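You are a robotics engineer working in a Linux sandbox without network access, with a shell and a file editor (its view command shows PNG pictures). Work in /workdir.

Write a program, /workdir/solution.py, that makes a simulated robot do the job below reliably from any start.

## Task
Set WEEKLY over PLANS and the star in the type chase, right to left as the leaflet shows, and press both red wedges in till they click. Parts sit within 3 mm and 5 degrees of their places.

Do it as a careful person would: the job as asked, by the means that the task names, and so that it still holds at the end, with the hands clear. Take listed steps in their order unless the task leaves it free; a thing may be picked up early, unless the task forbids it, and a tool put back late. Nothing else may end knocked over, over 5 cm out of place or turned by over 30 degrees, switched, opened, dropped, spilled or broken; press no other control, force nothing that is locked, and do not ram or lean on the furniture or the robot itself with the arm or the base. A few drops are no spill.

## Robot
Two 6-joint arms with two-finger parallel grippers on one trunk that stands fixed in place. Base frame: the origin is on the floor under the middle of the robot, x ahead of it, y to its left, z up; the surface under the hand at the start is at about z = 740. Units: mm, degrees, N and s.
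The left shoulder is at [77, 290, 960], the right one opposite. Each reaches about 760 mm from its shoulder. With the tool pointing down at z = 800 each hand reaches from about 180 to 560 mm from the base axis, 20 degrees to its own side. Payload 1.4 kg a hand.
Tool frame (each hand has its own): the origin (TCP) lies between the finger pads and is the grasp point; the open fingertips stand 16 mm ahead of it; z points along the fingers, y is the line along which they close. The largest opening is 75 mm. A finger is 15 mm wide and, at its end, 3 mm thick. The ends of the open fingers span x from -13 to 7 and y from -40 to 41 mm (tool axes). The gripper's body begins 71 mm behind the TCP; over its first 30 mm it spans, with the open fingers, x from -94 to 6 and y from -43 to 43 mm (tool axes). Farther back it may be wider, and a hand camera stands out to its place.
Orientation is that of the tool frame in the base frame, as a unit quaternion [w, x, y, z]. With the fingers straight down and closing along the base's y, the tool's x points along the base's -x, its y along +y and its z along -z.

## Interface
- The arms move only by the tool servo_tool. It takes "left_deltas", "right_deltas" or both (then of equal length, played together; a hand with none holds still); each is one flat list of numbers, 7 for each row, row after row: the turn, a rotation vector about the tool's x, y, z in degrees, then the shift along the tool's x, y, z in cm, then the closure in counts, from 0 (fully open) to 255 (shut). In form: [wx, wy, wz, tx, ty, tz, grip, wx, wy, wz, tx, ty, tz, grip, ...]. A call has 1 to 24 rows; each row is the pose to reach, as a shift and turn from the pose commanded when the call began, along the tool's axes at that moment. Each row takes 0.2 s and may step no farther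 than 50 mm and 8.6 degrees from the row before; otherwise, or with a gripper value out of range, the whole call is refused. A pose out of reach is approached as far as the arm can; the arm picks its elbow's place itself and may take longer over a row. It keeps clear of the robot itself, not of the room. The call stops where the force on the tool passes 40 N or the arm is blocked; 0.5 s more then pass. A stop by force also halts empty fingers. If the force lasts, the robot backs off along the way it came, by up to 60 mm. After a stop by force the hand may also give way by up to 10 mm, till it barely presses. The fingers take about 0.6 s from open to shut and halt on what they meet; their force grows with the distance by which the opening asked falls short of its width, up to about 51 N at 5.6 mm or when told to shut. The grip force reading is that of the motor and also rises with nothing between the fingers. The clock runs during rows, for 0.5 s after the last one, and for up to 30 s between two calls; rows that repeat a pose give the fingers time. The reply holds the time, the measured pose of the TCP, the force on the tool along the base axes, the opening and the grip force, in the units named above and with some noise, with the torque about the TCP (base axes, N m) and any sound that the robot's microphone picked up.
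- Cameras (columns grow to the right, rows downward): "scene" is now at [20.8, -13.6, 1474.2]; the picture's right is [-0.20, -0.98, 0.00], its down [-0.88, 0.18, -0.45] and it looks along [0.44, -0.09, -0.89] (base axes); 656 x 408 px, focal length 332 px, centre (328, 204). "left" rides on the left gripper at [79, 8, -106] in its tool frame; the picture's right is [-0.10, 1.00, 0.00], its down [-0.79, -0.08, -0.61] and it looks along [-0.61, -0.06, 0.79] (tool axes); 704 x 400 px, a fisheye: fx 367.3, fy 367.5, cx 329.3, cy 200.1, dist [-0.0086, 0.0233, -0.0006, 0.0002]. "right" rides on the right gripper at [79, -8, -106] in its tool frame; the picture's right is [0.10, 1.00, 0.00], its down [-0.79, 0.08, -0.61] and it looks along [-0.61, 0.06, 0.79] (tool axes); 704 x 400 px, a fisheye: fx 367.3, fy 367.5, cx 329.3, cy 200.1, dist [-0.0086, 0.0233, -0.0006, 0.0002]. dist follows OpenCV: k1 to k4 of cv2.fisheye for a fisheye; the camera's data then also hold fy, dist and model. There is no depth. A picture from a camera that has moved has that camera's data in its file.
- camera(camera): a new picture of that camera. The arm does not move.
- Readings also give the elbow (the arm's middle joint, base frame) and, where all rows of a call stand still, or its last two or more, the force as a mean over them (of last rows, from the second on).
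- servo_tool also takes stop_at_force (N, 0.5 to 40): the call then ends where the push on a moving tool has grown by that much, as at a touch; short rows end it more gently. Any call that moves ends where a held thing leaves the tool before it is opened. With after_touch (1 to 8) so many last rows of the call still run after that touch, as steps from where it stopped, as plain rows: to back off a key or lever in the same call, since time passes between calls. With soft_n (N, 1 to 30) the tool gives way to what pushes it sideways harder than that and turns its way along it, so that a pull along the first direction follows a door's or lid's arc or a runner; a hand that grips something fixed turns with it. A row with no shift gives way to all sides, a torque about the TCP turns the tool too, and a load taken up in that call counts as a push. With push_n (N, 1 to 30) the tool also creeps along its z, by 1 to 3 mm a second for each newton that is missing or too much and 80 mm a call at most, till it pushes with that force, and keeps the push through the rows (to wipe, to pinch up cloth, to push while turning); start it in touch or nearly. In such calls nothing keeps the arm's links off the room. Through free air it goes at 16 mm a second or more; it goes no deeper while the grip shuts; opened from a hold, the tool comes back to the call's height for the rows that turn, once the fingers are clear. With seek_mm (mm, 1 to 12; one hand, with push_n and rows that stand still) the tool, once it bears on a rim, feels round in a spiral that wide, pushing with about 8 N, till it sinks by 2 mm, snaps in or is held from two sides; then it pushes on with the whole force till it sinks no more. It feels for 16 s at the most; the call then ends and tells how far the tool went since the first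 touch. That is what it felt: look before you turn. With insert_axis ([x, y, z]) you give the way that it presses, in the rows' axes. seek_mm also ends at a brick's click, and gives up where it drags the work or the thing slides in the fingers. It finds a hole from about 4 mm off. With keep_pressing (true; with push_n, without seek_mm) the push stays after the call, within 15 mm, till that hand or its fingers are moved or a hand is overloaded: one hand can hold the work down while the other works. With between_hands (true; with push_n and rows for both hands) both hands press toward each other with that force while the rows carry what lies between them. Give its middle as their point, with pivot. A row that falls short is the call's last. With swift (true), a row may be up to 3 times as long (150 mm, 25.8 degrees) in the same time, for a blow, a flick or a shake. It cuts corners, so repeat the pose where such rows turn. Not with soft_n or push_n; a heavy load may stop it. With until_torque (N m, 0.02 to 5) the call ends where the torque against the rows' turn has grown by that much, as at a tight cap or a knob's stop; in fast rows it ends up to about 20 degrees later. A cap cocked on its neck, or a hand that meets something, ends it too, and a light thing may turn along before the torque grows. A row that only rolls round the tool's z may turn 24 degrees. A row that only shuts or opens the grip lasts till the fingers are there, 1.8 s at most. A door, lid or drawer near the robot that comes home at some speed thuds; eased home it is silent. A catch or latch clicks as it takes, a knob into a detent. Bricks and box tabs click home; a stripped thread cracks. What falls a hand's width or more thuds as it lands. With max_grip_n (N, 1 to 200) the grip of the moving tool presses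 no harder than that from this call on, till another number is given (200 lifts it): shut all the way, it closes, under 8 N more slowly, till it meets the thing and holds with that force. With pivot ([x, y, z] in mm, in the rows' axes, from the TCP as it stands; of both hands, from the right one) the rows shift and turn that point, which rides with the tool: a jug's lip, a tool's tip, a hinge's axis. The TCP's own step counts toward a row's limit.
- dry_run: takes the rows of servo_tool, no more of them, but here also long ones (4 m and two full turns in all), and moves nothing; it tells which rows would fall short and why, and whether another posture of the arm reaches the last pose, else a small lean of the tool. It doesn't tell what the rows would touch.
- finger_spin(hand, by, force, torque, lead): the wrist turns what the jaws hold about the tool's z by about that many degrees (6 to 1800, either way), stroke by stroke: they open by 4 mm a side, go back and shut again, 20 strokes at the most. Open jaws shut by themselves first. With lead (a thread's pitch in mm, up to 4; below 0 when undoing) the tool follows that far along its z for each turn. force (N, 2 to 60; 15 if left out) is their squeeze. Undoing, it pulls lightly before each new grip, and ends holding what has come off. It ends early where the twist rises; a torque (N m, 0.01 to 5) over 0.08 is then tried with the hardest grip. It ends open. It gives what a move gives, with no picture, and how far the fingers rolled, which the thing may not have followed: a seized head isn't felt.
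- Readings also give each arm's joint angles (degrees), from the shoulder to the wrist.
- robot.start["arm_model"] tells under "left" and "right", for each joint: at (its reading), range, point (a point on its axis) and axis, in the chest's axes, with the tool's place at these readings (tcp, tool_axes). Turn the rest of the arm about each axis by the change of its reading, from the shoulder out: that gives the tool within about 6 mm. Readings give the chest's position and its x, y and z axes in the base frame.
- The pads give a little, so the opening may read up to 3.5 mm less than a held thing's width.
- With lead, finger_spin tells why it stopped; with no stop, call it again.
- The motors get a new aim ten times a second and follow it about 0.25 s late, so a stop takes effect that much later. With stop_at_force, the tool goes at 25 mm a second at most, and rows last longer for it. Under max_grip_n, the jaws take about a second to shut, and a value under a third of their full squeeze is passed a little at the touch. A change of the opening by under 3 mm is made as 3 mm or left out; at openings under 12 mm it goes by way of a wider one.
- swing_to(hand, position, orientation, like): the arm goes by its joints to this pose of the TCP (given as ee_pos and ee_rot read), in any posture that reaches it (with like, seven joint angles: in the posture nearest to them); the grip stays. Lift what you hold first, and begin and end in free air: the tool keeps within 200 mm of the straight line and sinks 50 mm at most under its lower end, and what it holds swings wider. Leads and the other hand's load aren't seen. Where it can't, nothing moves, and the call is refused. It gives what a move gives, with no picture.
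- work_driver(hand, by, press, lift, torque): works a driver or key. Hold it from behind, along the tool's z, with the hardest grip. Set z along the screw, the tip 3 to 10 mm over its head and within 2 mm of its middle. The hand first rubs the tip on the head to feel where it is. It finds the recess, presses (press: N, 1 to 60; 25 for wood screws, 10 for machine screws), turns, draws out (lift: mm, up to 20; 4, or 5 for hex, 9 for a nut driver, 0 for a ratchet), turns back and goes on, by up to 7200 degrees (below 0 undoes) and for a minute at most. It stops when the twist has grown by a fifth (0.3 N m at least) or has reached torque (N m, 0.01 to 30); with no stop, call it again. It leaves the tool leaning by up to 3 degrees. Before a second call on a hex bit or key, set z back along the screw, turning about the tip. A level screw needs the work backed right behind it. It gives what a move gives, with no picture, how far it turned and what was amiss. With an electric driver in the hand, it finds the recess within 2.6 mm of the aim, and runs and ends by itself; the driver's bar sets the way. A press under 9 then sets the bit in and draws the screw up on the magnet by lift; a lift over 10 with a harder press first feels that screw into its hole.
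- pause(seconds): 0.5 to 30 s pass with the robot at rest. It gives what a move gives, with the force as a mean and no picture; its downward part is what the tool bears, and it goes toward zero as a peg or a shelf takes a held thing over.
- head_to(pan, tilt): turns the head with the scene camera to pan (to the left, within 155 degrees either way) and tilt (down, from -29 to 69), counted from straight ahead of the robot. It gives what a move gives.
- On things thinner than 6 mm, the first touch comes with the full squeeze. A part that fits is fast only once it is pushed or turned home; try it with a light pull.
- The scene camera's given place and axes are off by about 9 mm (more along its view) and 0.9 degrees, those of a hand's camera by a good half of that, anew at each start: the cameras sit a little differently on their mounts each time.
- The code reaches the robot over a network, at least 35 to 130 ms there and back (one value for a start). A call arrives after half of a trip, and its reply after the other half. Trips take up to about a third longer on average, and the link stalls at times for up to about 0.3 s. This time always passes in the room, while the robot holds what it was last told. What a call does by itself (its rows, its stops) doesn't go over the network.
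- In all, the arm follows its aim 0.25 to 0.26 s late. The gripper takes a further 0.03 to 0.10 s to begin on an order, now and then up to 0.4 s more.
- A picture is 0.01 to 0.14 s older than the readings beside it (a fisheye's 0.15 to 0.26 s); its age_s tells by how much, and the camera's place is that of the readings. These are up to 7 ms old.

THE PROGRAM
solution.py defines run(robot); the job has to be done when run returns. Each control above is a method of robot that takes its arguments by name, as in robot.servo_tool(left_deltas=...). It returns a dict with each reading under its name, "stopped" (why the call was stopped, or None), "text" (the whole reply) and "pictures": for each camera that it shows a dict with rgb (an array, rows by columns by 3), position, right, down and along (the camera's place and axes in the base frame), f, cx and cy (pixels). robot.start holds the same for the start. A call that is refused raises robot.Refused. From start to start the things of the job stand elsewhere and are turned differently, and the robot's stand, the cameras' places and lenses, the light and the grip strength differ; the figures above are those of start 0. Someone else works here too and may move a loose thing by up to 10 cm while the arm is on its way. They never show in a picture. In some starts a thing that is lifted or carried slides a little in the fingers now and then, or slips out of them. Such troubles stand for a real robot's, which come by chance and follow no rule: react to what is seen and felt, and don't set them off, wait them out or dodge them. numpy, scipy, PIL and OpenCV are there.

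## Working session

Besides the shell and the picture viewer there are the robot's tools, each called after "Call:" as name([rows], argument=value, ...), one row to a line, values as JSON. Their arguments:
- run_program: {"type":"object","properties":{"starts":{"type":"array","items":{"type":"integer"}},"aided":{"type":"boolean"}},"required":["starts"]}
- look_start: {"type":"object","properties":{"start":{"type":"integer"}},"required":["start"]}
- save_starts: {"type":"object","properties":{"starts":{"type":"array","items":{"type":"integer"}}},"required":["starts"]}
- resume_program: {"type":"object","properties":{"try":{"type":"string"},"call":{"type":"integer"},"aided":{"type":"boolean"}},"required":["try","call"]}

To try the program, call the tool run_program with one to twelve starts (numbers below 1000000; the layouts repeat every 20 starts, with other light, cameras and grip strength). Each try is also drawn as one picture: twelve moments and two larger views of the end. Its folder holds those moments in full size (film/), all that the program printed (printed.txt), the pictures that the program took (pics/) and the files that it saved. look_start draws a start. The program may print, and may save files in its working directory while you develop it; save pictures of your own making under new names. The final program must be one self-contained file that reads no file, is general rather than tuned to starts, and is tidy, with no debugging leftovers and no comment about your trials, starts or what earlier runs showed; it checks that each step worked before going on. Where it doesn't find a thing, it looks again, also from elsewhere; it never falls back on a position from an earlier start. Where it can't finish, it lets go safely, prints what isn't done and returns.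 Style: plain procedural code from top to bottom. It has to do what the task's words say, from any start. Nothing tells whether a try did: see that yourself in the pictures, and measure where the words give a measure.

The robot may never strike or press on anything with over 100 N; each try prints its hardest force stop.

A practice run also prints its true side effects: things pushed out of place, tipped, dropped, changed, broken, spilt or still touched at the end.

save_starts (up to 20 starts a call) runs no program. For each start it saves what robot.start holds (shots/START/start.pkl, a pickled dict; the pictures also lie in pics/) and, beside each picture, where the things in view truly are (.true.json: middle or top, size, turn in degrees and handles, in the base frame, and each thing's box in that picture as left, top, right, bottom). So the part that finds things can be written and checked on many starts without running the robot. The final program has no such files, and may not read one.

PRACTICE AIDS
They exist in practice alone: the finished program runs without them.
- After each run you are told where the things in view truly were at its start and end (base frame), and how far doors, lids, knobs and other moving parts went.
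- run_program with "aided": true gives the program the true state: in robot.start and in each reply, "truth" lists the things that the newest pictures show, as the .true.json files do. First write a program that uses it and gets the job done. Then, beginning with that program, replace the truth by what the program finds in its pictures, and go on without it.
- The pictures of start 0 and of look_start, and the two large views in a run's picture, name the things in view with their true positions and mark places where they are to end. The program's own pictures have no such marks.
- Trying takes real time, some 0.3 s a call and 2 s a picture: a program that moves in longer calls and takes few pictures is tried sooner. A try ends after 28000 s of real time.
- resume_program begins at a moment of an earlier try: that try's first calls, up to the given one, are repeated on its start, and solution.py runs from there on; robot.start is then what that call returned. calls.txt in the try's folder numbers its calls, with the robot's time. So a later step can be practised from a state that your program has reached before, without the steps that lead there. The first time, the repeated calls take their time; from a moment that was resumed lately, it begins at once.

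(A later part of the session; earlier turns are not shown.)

```bash
cd /workdir && awk '{n=substr($2,2)+0; if (n>=375 && n<=500) print}' runs/035_start321/notes.txt | cut -c1-260
```

```text
 748.3 #378 p72 sight 0.62 [-0.2  1.7  0.3 -1.2 -0.8 -0.6] 
 756.7 #384 p72 down [ 0.3  0.2  0.3 -0.6 -0.9  0.6]
 758.1 #385 p72 grip 23.10 [ 0.3  0.2  0.3 -0.6 -0.8  0.6]
 769.0 #389 p73 inhand 0.21 [ 0.  -0.  -0.   0.2 -0.3  0. ] 0.40 [-0.   0.2 -0.   2.1  1.2  1.2] 
 769.0 #389 p73 chase 0.63 51.30 [-0.  -0.1  0.1 -0.5 -1.9 -0.8]
 777.9 #395 p73 over [-0.6 -0.3 -0.4 -0.6  2.1  2.5]
 779.7 #396 p73 dip [ 8.8  0.4  0.2 -1.   1.7  3. ] [1.1, -0.3, 2.8]
 783.1 #397 p73 home [-0.2  0.5  0.4 -0.2  0.6 -1.5] 4.54 [-2.5, -5.6, 5.2]
 784.7 #398 p73 press 12 [ 0.2 -0.6 -0.4 -3.8 -1.2  1.6] [0.2, -0.2, 12.3]
 786.3 #399 p73 press 17 [ 0.1 -0.8 -0.4 -4.3 -1.1  3. ] [-0.9, -3.4, 16.9]
 787.9 #400 p73 press 22 [ 0.  -1.  -0.3 -5.2 -0.9  3.6] [-1.9, -4.1, 21.2]
 789.5 #401 p73 press 27 [-0.  -1.1 -0.3 -6.7 -0.9  4.6] [-1.6, -4.3, 26.7]
 791.1 #402 p73 press 32 [-0.2 -1.2 -0.4 -8.4  0.9  6.2] [0.7, 0.7, 30.9]
 791.1 #403 p73 !! servo_tool stopped in row 5 (right hand): the arm was blocked (hand on something outside); the commanded pose is now the measured one ['stopped in row 5 (right hand): the arm was blocked (hand on something outside); the commanded pose is now
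 792.8 #403 p73 press 36 [-0.1 -0.6 -0.5 -3.9 -1.2  1.3] [1.2, 3.9, 4.1]
 805.2 #411 p74 chase 0.81 223.45 [-0.2 -0.2  0.4  1.5  1.7  0.8]
 805.2 #411 p74 RESULT Y 0.17 [ 0.   0.3  0.1 -3.6 -0.   0. ] 0.31 [ 1.4 -0.1 -0.  -1.3 -0.6  8.2] 
 808.7 #413 p75 chase 0.71 84.62 [-0.  -0.1 -0.2 -0.7 -0.1  0.6]
 808.7 #413 p75 RESULT Y 0.23 [ 0.7 -0.   0.1 -1.7  0.3 -0. ] 0.26 [ 1.6  1.1 -0.1 -2.2  0.4 -1. ] 
 820.9 #417 p75 put [ 0.4  0.  -0.2  0.4 -2.4 -1.3]
 832.0 #424 p77 chase 0.80 208.09 [-0.  -0.   0.   1.3 -0.4 -1.6]
 834.5 #426 p78 chase 0.80 196.90 [ 0.  -0.   0.  -0.7  0.5  0.1]
 834.5 #426 p78 ===== Y  left 1.15 [  0.2   0.3 -54.7 373.9  34.  761.3] lean 0.32 None
 847.6 #431 p79 sight 0.66 [-0.9  0.1 -0.2 -3.5  0.9  0.4] 
 858.7 #439 p79 down [ 0.3  0.9 -0.2 -1.4  0.9 -2.2]
 860.1 #440 p79 grip 23.10 [ 0.5  0.8 -0.2 -1.6  0.9 -2.2]
 863.5 #443 p80 inhand 0.48 [ 0.1 -0.7 -0.2  1.   0.4 -0.4] 0.49 [ 0.1 -0.2 -0.1  1.5  0.3 -1.2] 
 863.5 #443 p80 chase 0.90 167.21 [-0.   0.3  0.2 -1.9  0.3 -0.6]
 869.6 #447 p80 blocked [ -0.1  -2.    0.1 -10.7   2.7 -13.4]
 875.6 #451 p81 chase 0.65 72.10 [ 0.  -0.1  0.   1.2  1.4  1.3]
 875.6 #451 p81 RESULT L 0.58 [ 0.8  0.2 -0.1 -0.1 -0.1  0. ] 0.59 [ 1.2  0.8  0.  -0.2 -0.1  0.1] 
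 878.1 #453 p82 inhand 0.50 [ 0.1 -0.4 -0.1 -0.1  0.1  0.2] 0.49 [ 0.  -0.3 -0.1  0.1 -0.  -0.1] 
 878.1 #453 p82 chase 0.87 151.65 [-0.   0.1  0.  -0.7 -1.1 -1.7]
 884.0 #457 p82 blocked [ 0.4 -1.1 -0.8 -7.8  4.  -5.1]
 892.3 #463 p83 chase 0.56 57.73 [ 0.  -0.1 -0.2  1.1 -0.9  1.7]
 892.3 #463 p83 RESULT L 0.57 [ 0.7  0.   0.1  0.2 -0.   0.1] 0.58 [ 1.5 -0.4  0.1 -0.1 -0.1  0.8] 
 894.7 #465 p84 inhand 0.51 [ 0.  -0.1 -0.1 -0.1  0.   0.2] 0.51 [ 0.  -0.1 -0.1 -0.1  0.   0.2] 
 894.7 #465 p84 chase 0.89 177.70 [ 0.  -0.1  0.1 -0.6  0.4 -0.9]
 898.3 #467 p84 over [-0.2 -0.4  0.1 -1.   0.8 -2.3]
 900.1 #468 p84 dip [-8.9 -0.2 -0.  -5.5 -1.8  7.6] [2.8, -2.3, 7.5]
 903.5 #469 p84 home [-0.2 -0.1 -0.  -7.2 -0.  -0.8] 8.40 [4.4, -4.2, 4.9]
 905.7 #470 p84 slide [-0.1 -1.  -0.1  4.2  0.2 -0.2] [-6.6, 8.5, 1.6]
 910.7 #474 p85 chase 0.89 189.58 [-0.1 -0.  -0.1  0.  -1.1  0. ]
 910.7 #474 p85 RESULT Y 0.61 [ 0.2  0.1 -0.1 -0.5  0.3  0.2] 0.62 [ 2.1 -1.   0.4 -1.7  0.9  3. ] 
 913.2 #476 p86 chase 0.72 109.64 [ 0.2  0.1 -0.2 -0.3  0.9  1.5]
 913.2 #476 p86 RESULT W 0.66 [ 0.9  0.1  0.2  0.3 -0.  -0.1] 0.66 [9.3 0.6 1.  0.6 1.3 0.4] 
 913.2 #476 p86 RESULT E 0.70 [ 0.4 -0.   0.2  0.5  0.   0.1] 0.71 [ 0.8 -0.3  0.5 -0.3 -0.2  1. ] 
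 913.2 #476 p86 RESULT E 0.64 [ 0.9  0.   0.3  0.8 -0.3 -0. ] 0.66 [ 2.1  1.   1.   0.4 -0.2  0.3] 
 913.2 #476 p86 RESULT K 0.65 [ 1.  -0.7  0.3  0.7 -0.2 -0. ] 0.71 [ 1.9 -2.4  0.2  0.6 -0.2  0.5] 
 913.2 #476 p86 RESULT L 0.64 [ 0.8  0.1  0.3  0.5 -0.3 -0.1] 0.65 [ 1.5 -0.   0.7  0.9 -0.1 -0.9] 
 913.2 #476 p86 RESULT Y 0.63 [ 0.7 -0.6  0.3  0.3  0.  -0.2] 0.64 [ 0.9 -1.   0.4  0.6  0.2 -0.8] 
 917.7 #478 p87 inspect wedge left [(0.53, [0, 0, 1], -5, 0.0), (0.53, [0, 0, 1], -5, 0.0), (0.42, [1, 0, 0], 163, 0.0), (0.42, [-1, 0, 0], 163, 0.0)]
 923.9 #481 p88 inspect wedge left [(1.18, [0, 0, 1], -5, 0.0), (1.18, [0, 0, 1], -5, 0.0), (0.79, [-1, 0, 0], 163, 0.0), (0.79, [1, 0, 0], 163, 0.0)]
 923.9 #481 p88 ===== wedge  left 1.50 [ -0.1   0.3 -16.3 264.7 234.6 756.1] lean 0.32 None
 930.0 #484 p89 sight 0.54 [-0.1  0.7 -0.4  0.4 -0.8 -0. ] 
 933.4 #486 p89 down [ 0.   0.5 -0.   0.9  0.2  1.4]
 934.8 #487 p89 grip 23.10 [-0.2  0.7 -0.1  1.7 -0.6  2. ]
 939.8 #490 p90 inhand 0.38 [ 0.   0.2 -0.  -1.   0.   0. ] 0.38 [ 0.   0.2 -0.  -1.   0.   0.1] 
 939.8 #490 p90 chase 0.87 167.59 [-0.1 -0.1  0.2  0.3 -0.5 -1.3]
 946.3 #494 p90 over [ 0.6 -0.2  0.   0.1 -0.1 -0.9]
 948.0 #495 p90 dip [-9.7  0.3  0.1 -1.2 -2.6  7.8] [1.4, -1.2, 8.3]
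 951.5 #496 p90 home [-0.2  0.2 -0.1 -0.4  0.3  0.5] 7.28 [3.6, -2.0, 4.1]
 953.1 #497 p90 press 12 [ 0.1  0.2  0.2  1.  -0.5  0.2] [2.4, -2.0, 13.0]
 953.1 #498 p90 !! servo_tool None ['heard: snap']
 954.7 #498 p90 press 17 [ 0.3  0.3  0.   1.4 -0.3  1.8] [0.1, 0.4, 16.7]
 957.7 #500 p90 opened [ 0.7  0.4  0.3  0.8 -5.3  0.1] [0.9, -1.7, 6.5]
```

```bash
cd /workdir && awk '{n=substr($2,2)+0; if (n>=340 && n<=378) print}' runs/035_start321/notes.txt | cut -c1-260; ls runs/035_start321/ runs/035_start321/pics | head -150 | tr '\n' ' '; cat dev/mont.py
```

```text
 667.7 #340 p64 dip [ 8.3 -0.  -0.1 -7.4 -1.1  3.2] [0.2, 1.4, 3.5]
 671.1 #341 p64 home [-0.4 -0.   0.3 -6.9 -1.1 -1.7] 4.89 [-3.9, -1.4, 6.2]
 673.3 #342 p64 slide [-0.5 -0.6  0.1  2.5 -1.9 -1.8] [-6.5, 2.4, 1.7]
 678.3 #346 p65 chase 0.93 182.08 [-0.1  0.3 -0.   0.8 -0.6 -0. ]
 678.3 #346 p65 RESULT S 0.59 [ 0.1  0.3 -0.1 -0.4 -0.1  0.1] 0.63 [-1.4  0.2 -0.6 -0.5 -0.4  0.5] 
 678.3 #346 p65 ===== *  left 1.11 [ -0.1  -0.2 -36.2 352.7 383.  758.3] lean 0.22 None
 692.0 #351 p66 sight 0.79 [-0.7 -0.4  0.  -0.2 -0.2 -1.4] 
 695.6 #353 p66 down [ 0.1  0.1 -0.1 -0.3 -0.8 -0.5]
 697.0 #354 p66 grip 23.10 [ 0.2  0.1  0.  -0.1 -0.9 -0.2]
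 702.6 #357 p67 inhand 0.45 [-0.1 -0.4  0.  -0.5  0.5  0.1] 0.44 [-0.1 -0.3  0.  -0.5  0.5  0.1] 
 702.6 #357 p67 chase 0.69 130.70 [ 0.2 -0.2 -0.1 -0.9  1.4 -0. ]
 706.1 #359 p67 over [-0.1 -0.4 -0.2 -1.2  0.4 -2.2]
 707.9 #360 p67 dip [ 9.   0.2  0.  -8.6  1.6  7.5] [0.4, -1.0, 6.5]
 711.3 #361 p67 home [ -0.2   0.7   0.1 -10.1   0.6  -0.7] 8.16 [-2.9, 3.0, 4.5]
 713.5 #362 p67 slide [-0.  -0.9 -0.2  4.3 -0.3 -0.6] [-7.6, 10.5, 1.5]
 718.5 #366 p68 chase 0.66 142.82 [ 0.1  0.2 -0.1 -0.1 -0.8 -0.6]
 718.5 #366 p68 RESULT * 0.67 [-0.3 -0.1  0.2 -0.5 -0.1  0.2] 0.67 [-0.9 -0.1  0.  -0.6 -0.2  0.3] 
 721.0 #368 p69 chase 0.77 115.81 [-0.1  0.2  0.1 -0.1  1.   0.9]
 721.0 #368 p69 RESULT W 0.52 [ 0.7 -0.2  0.4 -0.3  0.1 -0.1] 0.57 [ 1.7 -0.6  0.9 -2.4 -0.3  2.1] 
 721.0 #368 p69 RESULT E 0.68 [ 0.4 -0.  -0.  -0.3  0.1  0.1] 0.70 [ 1.1 -0.6 -0.6 -0.9  0.1  0.6] 
 721.0 #368 p69 RESULT E 0.71 [ 0.9 -0.   0.1  0.4 -0.3  0. ] 0.73 [ 2.4  0.3  0.7  0.4  0.  -0.1] 
 721.0 #368 p69 RESULT K 0.67 [ 0.6 -0.8 -0.1  0.2 -0.   0.1] 0.70 [ 1.2 -2.1 -0.   0.2 -0.   0.3] 
 721.0 #368 p69 RESULT L 0.63 [ 0.6 -0.   0.4  0.  -0.1 -0. ] 0.64 [ 1.3 -0.6  0.8  0.4  0.2 -0.6] 
 721.0 #368 p69 RESULT Y 0.59 [ 0.9 -0.4  0.5 -0.2 -0.1 -0.2] 0.63 [ 1.7 -1.8  0.5  0.3  0.2 -0.9] 
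 725.2 #370 p70 inspect wedge left [(0.49, [0, 0, 1], -63, 0.0), (0.49, [0, 0, 1], -63, 0.0), (0.43, [0, 0, 1], 166, 0.0), (0.43, [0, 0, 1], 166, 0.0)]
 730.5 #372 p71 inspect wedge left [(1.11, [0, 0, 1], -63, 0.0), (1.11, [0, 0, 1], -63, 0.0), (1.0, [0, 0, 1], 166, 0.0), (1.0, [0, 0, 1], 166, 0.0)]
 730.5 #372 p71 ===== wedge  right 5.80 [  0.4  -0.3 140.7 218.8 207.9 754.5] lean 24.35 None
 748.3 #378 p72 sight 0.62 [-0.2  1.7  0.3 -1.2 -0.8 -0.6] 
runs/035_start321/: calls.txt film film.png notes.txt pics printed.txt snap_A-12_283.pkl.gz snap_E11_92.pkl.gz snap_E12_118.pkl.gz snap_K13_143.pkl.gz snap_L-11_245.pkl.gz snap_L14_170.pkl.gz snap_N-13_301.pkl.gz snap_P-10_220.pkl.gz snap_S-14_323.pkl.gz snap_W10_71.pkl.gz snap_Y15_192.pkl.gz snap_star-15_346.pkl.gz snap_wedge-16_503.pkl.gz snap_wedge16_368.pkl.gz solution.py views.pkl  runs/035_start321/pics: 000_left.json 000_left.png 000_right.json 000_right.png 000_scene.json 000_scene.png 007_scene.json 007_scene.png 011_left.json 011_left.png 015_left.json 015_left.png 018_left.json 018_left.png 020_left.json 020_left.png 023_left.json 023_left.png 025_left.json 025_left.png 028_left.json 028_left.png 032_left.json 032_left.png 039_right.json 039_right.png 043_right.json 043_right.png 045_right.json 045_right.png 048_right.json 048_right.png 050_right.json 050_right.png 053_right.json 053_right.png 055_right.json 055_right.png 059_right.json 059_right.png 062_right.json 062_right.png 065_right.json 065_right.png 069_right.json 069_right.png 072_right.json 072_right.png 078_right.json 078_right.png 084_left.json 084_left.png 086_left.json 086_left.png 091_left.json 091_left.png 095_left.json 095_left.png 102_left.json 102_left.png 115_left.json 115_left.png 121_right.json 121_right.png 123_right.json 123_right.png 132_right.json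 132_right.png 145_right.json 145_right.png 153_left.json 153_left.png 161_left.json 161_left.png 173_left.json 173_left.png 179_right.json 179_right.png 186_right.json 186_right.png 190_right.json 190_right.png 193_right.json 193_right.png 203_right.json 203_right.png 206_right.json 206_right.png 214_right.json 214_right.png 227_right.json 227_right.png 230_right.json 230_right.png 245_right.json 245_right.png 257_right.json 257_right.png 263_left.json 263_left.png 270_left.json 270_left.png 284_left.json 284_left.png 289_right.json 289_right.png 304_right.json 304_right.png 307_right.json 307_right.png 315_right.json 315_right.png 324_right.json 324_right.png 326_right.json 326_right.png 334_right.json 334_right.png 343_right.json 343_right.png 350_left.json 350_left.png 356_left.json 356_left.png 367_left.json import sys, glob, cv2, numpy as np
run, a, b = sys.argv[1], int(sys.argv[2]), int(sys.argv[3]); k = float(sys.argv[4]) if len(sys.argv) > 4 else .5
fs = sorted(glob.glob(run + '/pics/*.png'), key=lambda f: int(f.split('/')[-1].split('_')[0]))
fs = [f for f in fs if a <= int(f.split('/')[-1].split('_')[0]) <= b]
ims = []
for f in fs:
    im = cv2.resize(cv2.imread(f), (int(704 * k), int(400 * k)), interpolation=cv2.INTER_AREA)
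    im = np.clip(255 * (im / 255.) ** .75, 0, 255).astype(np.uint8)
    cv2.putText(im, f.split('/')[-1][:-4], (4, 16), 0, .55, (0, 255, 255), 2); ims.append(im)
n = int(1420 / (704 * k))
while len(ims) % n: ims.append(ims[0] * 0)
cv2.imwrite('/workdir/v/a.png', np.vstack([np.hstack(ims[i:i + n]) for i in range(0, len(ims), n)]))
```

```bash
cd /workdir && python3 dev/mont.py runs/035_start321 400 480 1.0 && ls runs/035_start321/pics | grep png | awk -F_ '$1>=395 && $1<=520' | tr '\n' ' '
```

```text
396_left.png 403_left.png 412_left.png 414_left.png 416_left.png 418_left.png 425_right.png 436_right.png 459_right.png 461_right.png 470_right.png 473_right.png 475_right.png 480_left.png 492_left.png 501_left.png 503_left.png 513_left.png 515_left.png 
```

View /workdir/v/a.png

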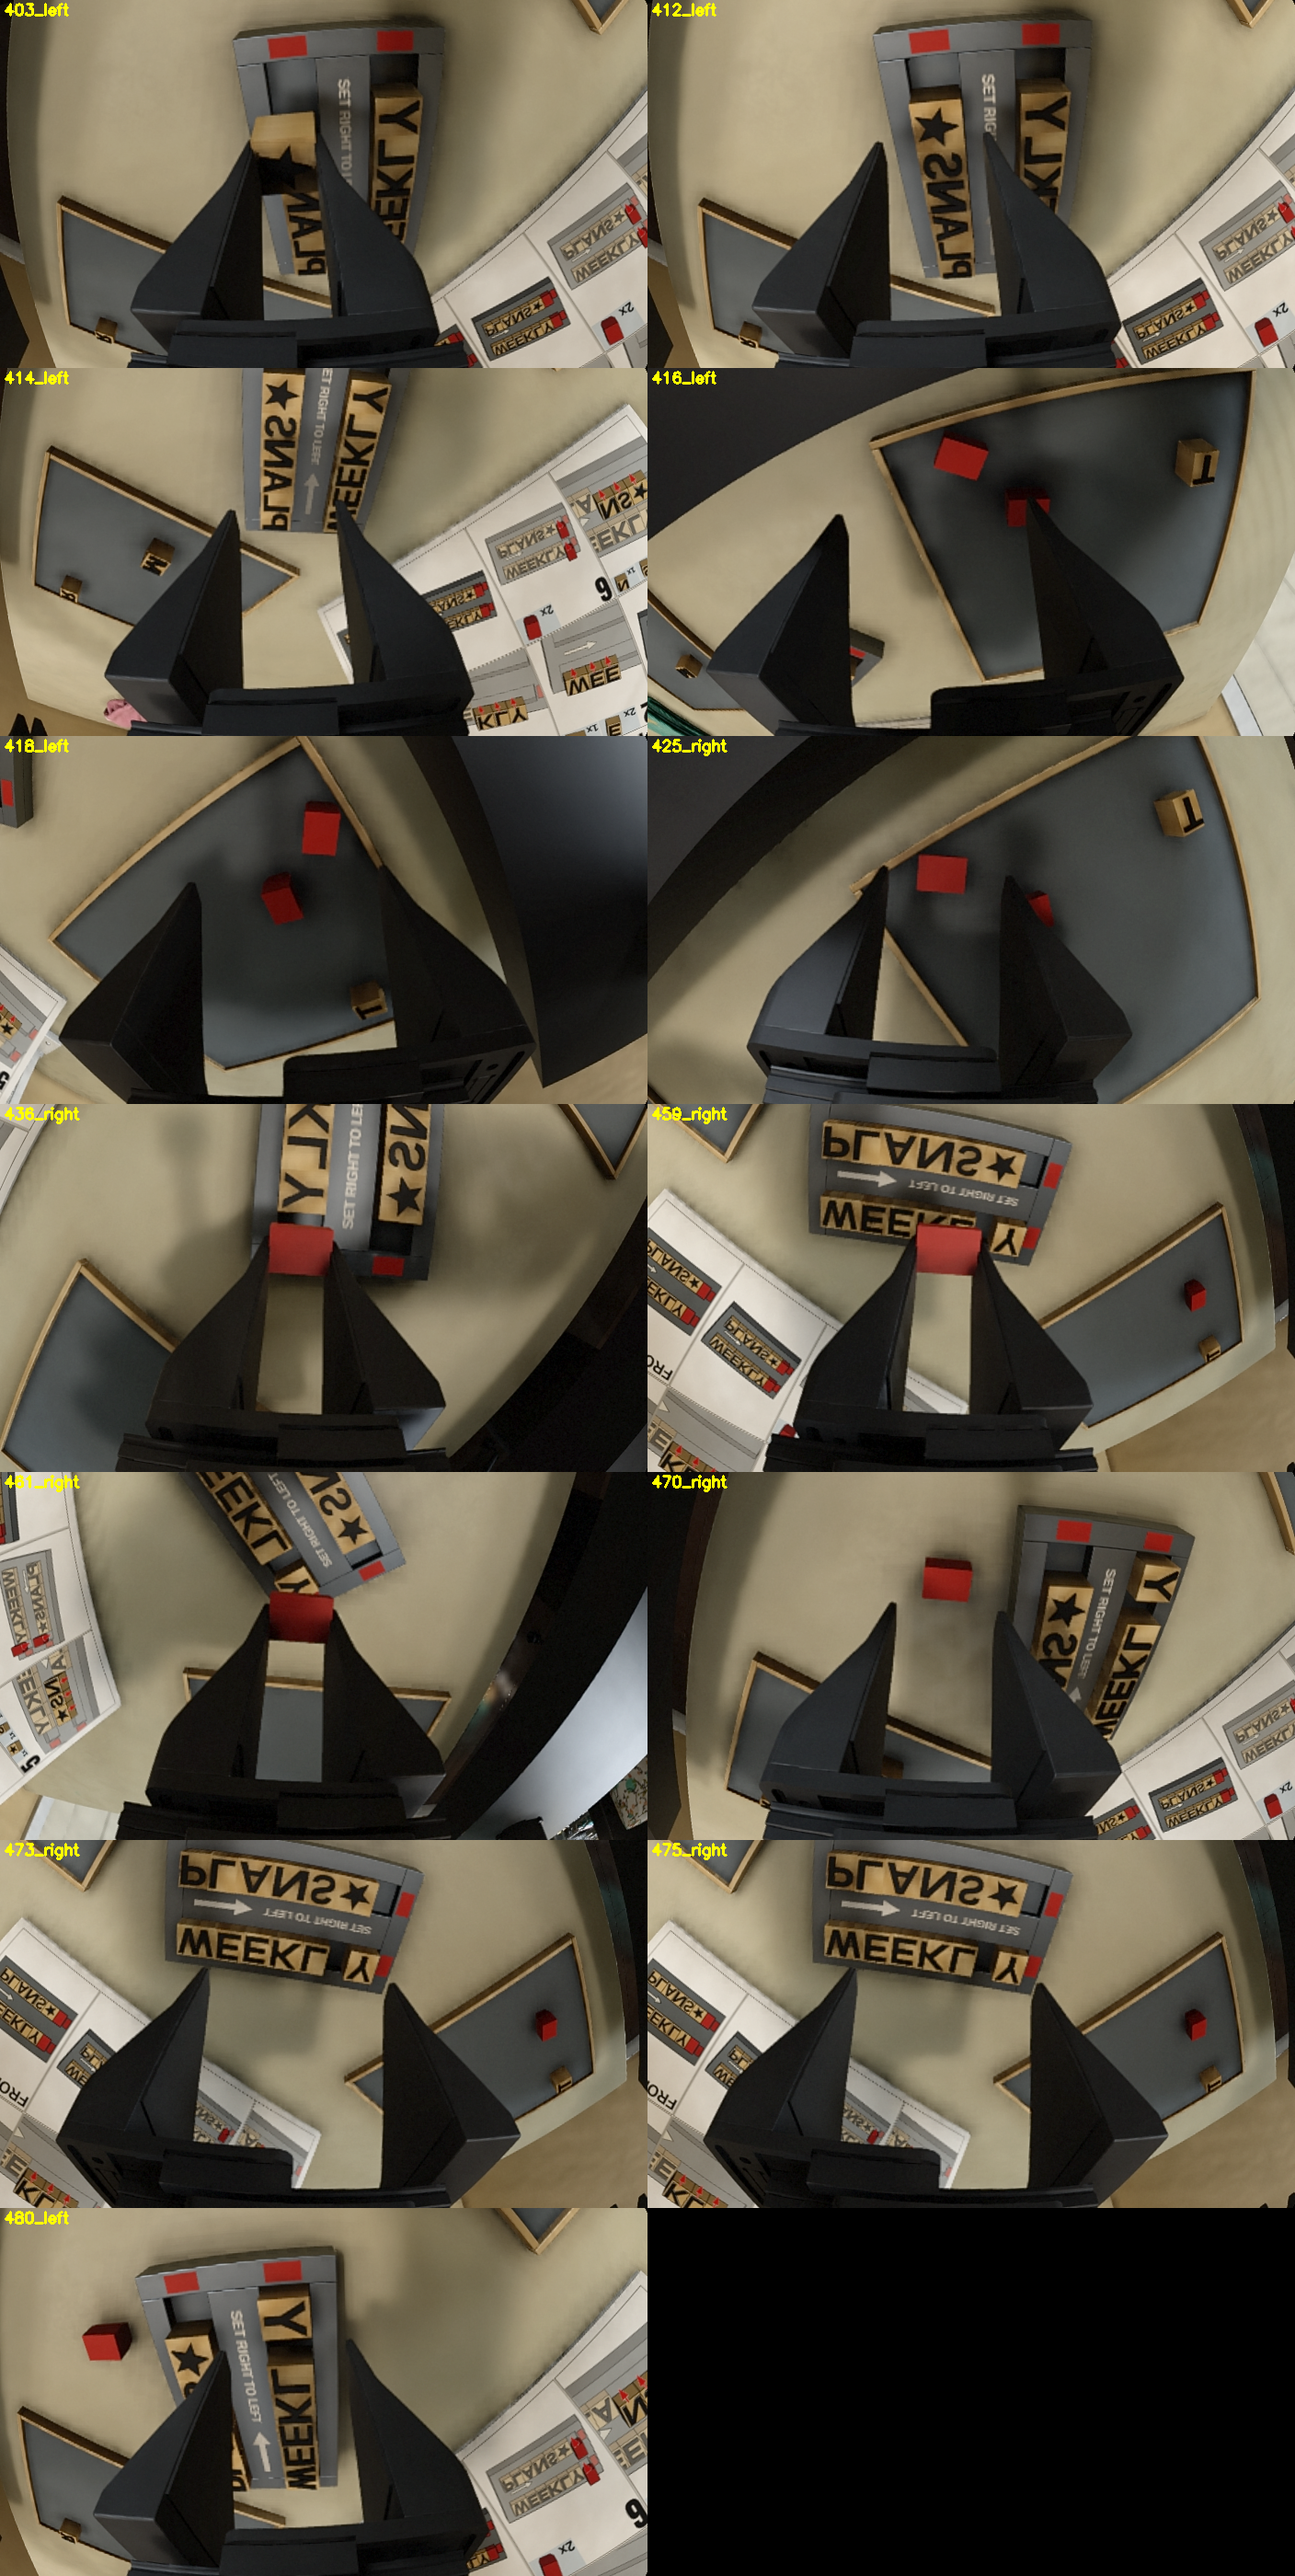

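```bash
cd /workdir && sed -n 1,140p src/p6.py | sed -n 105,140p; sed -n 140,215p src/p6.py; cat src/mk.sh; cat src/dbg.py | head -70; sed -n 392,412p runs/035_start321/calls.txt | cut -c1-200
```

```text
        survey_chase()
    return False


def grip_seen(view, name, grip):
    """The grip on an upright part as the view shows it; the part may have slid in the fingers."""
    held = view.tool @ inv(grip)
    if name == WEDGE:  # all that shows of it is where the red ends
        red = np.clip(colour_ratios(cv2.GaussianBlur(view.rgb, (0, 0), .7))[1], .3, .9)
        red = SimpleNamespace(**{**vars(view), 'light': np.dstack([red] * 3)})
        fits = [fit([red], shift(*view.tool[:3, 0] * x) @ held, lambda _, eye: silhouette(solid(WEDGE), eye, BRIGHT),
                    (.2, .5, .2, 2, .5, .2), (5, 3, 2, 2)) for x in (0, -3, 3, -6, 6, -9, 9)]
    else:
        fits = [fit_part(view, name, held, (.3, 1.5, .3, .8, .3, .8), (3, 2, 2), axes=view.tool)]
        fits += [fit_part(view, name, view.tool @ pose([0, pitch, 0, x, 0, z]) @ inv(grip), (.3, 4, .3, 2, .3, 2),
                          (4, 3, 2, 2), axes=view.tool)
                 for pitch, x, z in itertools.product((-10, 0, 10), (-3, 0, 3), (-2, 2, 6))]
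    slides = [twist(inv(held) @ f.pose) for f in fits]  # a part does not slide upward, and seldom turns
    found = fits[np.argmax([f.share - .07 * max(0, v[5]) - .015 * abs(v[1]) - .01 * abs(v[3])
                            for f, v in zip(fits, slides)])]
    note('inhand', fits[0].share, twist(inv(held) @ fits[0].pose), found.share, twist(inv(held) @ found.pose), truth_of(name, held))
    return inv(found.pose) @ view.tool if found.share > .25 else grip


def expect(name, m):
    """Notes a part that should now lie about there, unless a view has already shown what it is."""
    near = [part for part in S.parts if apart(part.pose, m) < 22]
    if all(part.name == BLANK for part in near):
        S.parts = [part for part in S.parts if apart(part.pose, m) >= 22]
        S.parts.append(SimpleNamespace(name=name, pose=near[0].pose if near else m, sure=False, share=1, score=0,
                                       distance=1e3))
    S.trail = m[:2, 3]


def lay_down(hand, name, goal, rest, opening):
    """Lowers the tool to the goal and lets go, unless something is in the way there."""
    """Lowers the tool to the goal and lets go, unless something is in the way there."""
    glide(hand, [raised(goal, 8)])
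    glide(hand, [raised(goal, -3.5)], 4)
    note('put', twist(inv(goal) @ tool(hand)))
    if tool(hand)[2, 3] > goal[2, 3] + 11:
        expect(BLANK, rest)
        return False
    let_go(hand, opening)
    take_stock(look(hand))
    expect(name, rest)
    return True


def put_down_anywhere(hand, name):
    """Puts down what the hand holds, however it is held, at a free spot."""
    for _ in range(3):
        rise(hand)
        here, boxes = tool(hand), obstacles()
        options = [(shift(x, y, z + 26) @ turn(2, yaw) @ shift(*-here[:3, 3]) @ here, shift(x, y, z + 12))
                   for x, y, z in free_spots() for yaw in range(0, 360, 30)]
        costs = [handling(hand, goal, 26, boxes) + apart(goal, here) / 200 for goal, _ in options]
        if min(costs, default=np.inf) < np.inf:
            goal, rest = options[int(np.argmin(costs))]
            go(hand, raised(goal, ABOVE + 12))
            if lay_down(hand, name, goal, rest, min(75, S.arms[hand].width + 18)):
                return
    raise RuntimeError('there is no room to put a part down')


def put_down(move):
    hand, name = move.hand, move.part.name
    if carry(hand, name, move.grip, raised(move.let_go, ABOVE + 12)):
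        if not lay_down(hand, name, move.let_go @ move.grip, move.rest, size_between(name, move.grip) + 14):
            put_down_anywhere(hand, name)


# ---------------------------------------------------------------- setting a part

def follow_chase(view, held=()):
    """Brings the chase's pose up to date with a view from close by."""
    fits = [fit_chase(view, S.chase @ shift(x, y, 0), (.3, .3, 1.5, 4, 4, 1.5), (6, 4, 3, 2), held)
            for x, y in ((0, 0), (-4, -3), (-4, 3), (4, -3), (4, 3))]
    found = max(fits, key=lambda f: f.points)
    note('chase', found.support, found.points, twist(inv(S.chase) @ found.pose))
    if found.support < .46 or found.points < 45:
        return False
    S.chase = found.pose
    view.extra = getattr(view, 'extra', []) + [('chase', S.chase)]
    return True


def view_chase(hand, name=None, grip=None, roll=0, middle=(0, 0, 0)):
    """A wide view of the chase, past what the hand holds; the chase is looked for if it is not where it was."""
    for attempt in range(3):
        goal = viewpoint(hand, place(S.chase, middle), 240, roll, 12 - 12 * attempt)
        if goal is not None:
            go(hand, goal)
            view = look(hand)
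            if name:
                view.hidden = hidden_by(view, [(name, view.tool @ inv(grip))])
            if follow_chase(view):
                return view
            found = best_chase(view, guesses_nearby(view), (.3, .3, 10, 20, 20, 2), (7, 4, 3, 2))
            if found:
                S.chase = found.pose
                return view
        spot_chase()
    raise RuntimeError('the chase was lost from sight')


def hand_at_work():
    return min(SIDE, key=lambda hand: S.arms[hand].parked)


def survey_chase():
    """After a mishap, takes a fresh look at the chase and at what lies loose on it."""
cd /workdir/src; cat p[0-9].py dbg.py $1 > ../solution.py; python3 -m pyflakes ../solution.py 2>/dev/null | head; python3 -c "import ast;ast.parse(open('../solution.py').read())"
import pickle, traceback
np.set_printoptions(precision=1, suppress=True, linewidth=200)
NOTES, PICS, SNAPS = [], [], True
def note(*a):
    NOTES.append('%6.1f #%d p%d ' % (S.reply['time_s'], Logged.calls, len(PICS)) + ' '.join('%.2f' % x if isinstance(x, (float, np.floating)) else str(x) for x in a))
class Logged:
    calls = 0
    def __init__(self, robot): self.r, self.start, self.Refused = robot, robot.start, robot.Refused
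    def __getattr__(self, name):
        def f(**kw):
            r = getattr(self.r, name)(**kw); Logged.calls += 1
            odd = [l for l in r['text'].split('\n') if not l.startswith(('left_', 'right_', 'time_s', 'chest', 'head', 'left joints', 'right joints', 'truth', 'stops so far'))]
            if name != 'camera' and hasattr(S, 'reply') and (r['stopped'] or odd): note('!!', name, r['stopped'], str(odd)[:200])
            if 'truth' in r and r['truth']: S.truth = r['truth']
            return r
        return f
_make_view = make_view
def pack(v):
    return dict(lens={k: x for k, x in v.lens.items() if k != 'rgb'}, jpg=cv2.imencode('.png', v.lens['rgb'])[1], camera=v.camera,
        **{k: getattr(v, k) for k in ('hand', 'q', 'tool', 'width', 'extra') if hasattr(v, k)})
def make_view(picture, camera):
    if len(PICS) > 2: PICS[-3] = pack(PICS[-3])
    v = _make_view(picture, camera); PICS.append(v); return v
def dump():
    open('notes.txt', 'w').write('\n'.join(NOTES) + '\n')
    for a in S.arms.values(): a.open_view = SimpleNamespace(**{k: x for k, x in vars(getattr(a, 'open_view', a)).items() if k not in ('rgb', 'light')})
    pickle.dump(dict(views=[v if isinstance(v, dict) else pack(v) for v in PICS], arms={h: vars(a) for h, a in S.arms.items()}), open('views.pkl', 'wb'))

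def tname(t):
    n = t['name'].replace('letter ', '').replace(' type block', '').replace('locking ', '')
    return '*' if n == 'star' else n.upper() if len(n) == 1 else n
def tpose(t): return shift(*t['centre']) @ turn(2, t['yaw'])
def truth_of(name, m):
    T = [t for t in getattr(S, 'truth', []) if tname(t) == name]
    if not T: return ''
    t = min(T, key=lambda t: norm(m[:3, 3] - t['centre']))
    return 'T[%s tilt %s]' % (twist(inv(m) @ tpose(t))[2:], t['tilt'])
def truth_in_chase(name, home):
    C = [t for t in getattr(S, 'truth', []) if tname(t) == 'type chase']
    return truth_of(name, raised(tpose(C[0]), 10) @ home) if C else ''
_run = run
def run(robot):
    try: _run(Logged(robot))
    finally: dump()

def snap(tag):
    st = {k: v for k, v in vars(S).items() if k not in ('robot', 'reply', 'arms')}
    st['arms'] = {}
    if not SNAPS: return
    for h, a in S.arms.items():
        b = SimpleNamespace(**vars(a))
        if hasattr(a, 'open_view'):
            o = a.open_view
            b.open_view = SimpleNamespace(lens={k: x for k, x in o.lens.items() if k != 'rgb'}, hidden=o.hidden, room=o.room.astype(np.float16), camera=o.camera, hand=h)
        st['arms'][h] = b
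    import gzip
    pickle.dump(st, gzip.open('snap_%s_%d.pkl.gz' % (tag, Logged.calls), 'wb', 1))
def unsnap(robot, path):
    import gzip
    vars(S).update(pickle.load(gzip.open(path)))
    S.robot = robot
    Logged.calls = int(path.split('_')[-1].split('.')[0])
    take_readings(robot.start)
def resume(pattern):
    import glob
    global start_up, all_found
    def start_up(robot):
        unsnap(robot, glob.glob('/workdir/runs/' + pattern + '*')[0]); vars(S).setdefault('failures', []); vars(S).setdefault('mishap', False); vars(S).setdefault('locked', sum(n == WEDGE for n, _ in S.set.values()))
    all_found = lambda: True
392 774.3 s servo_tool
393 775.5 s servo_tool
394 776.7 s servo_tool
395 777.9 s servo_tool
396 779.7 s servo_tool
397 783.1 s servo_tool
398 784.7 s servo_tool
399 786.3 s servo_tool
400 787.9 s servo_tool
401 789.5 s servo_tool
402 791.1 s servo_tool
403 792.8 s servo_tool
404 794.0 s servo_tool
405 796.2 s servo_tool
406 797.2 s servo_tool
407 801.8 s servo_tool
408 802.6 s servo_tool
409 803.5 s swing_to
410 805.2 s servo_tool
411 805.4 s camera
412 808.7 s servo_tool
```

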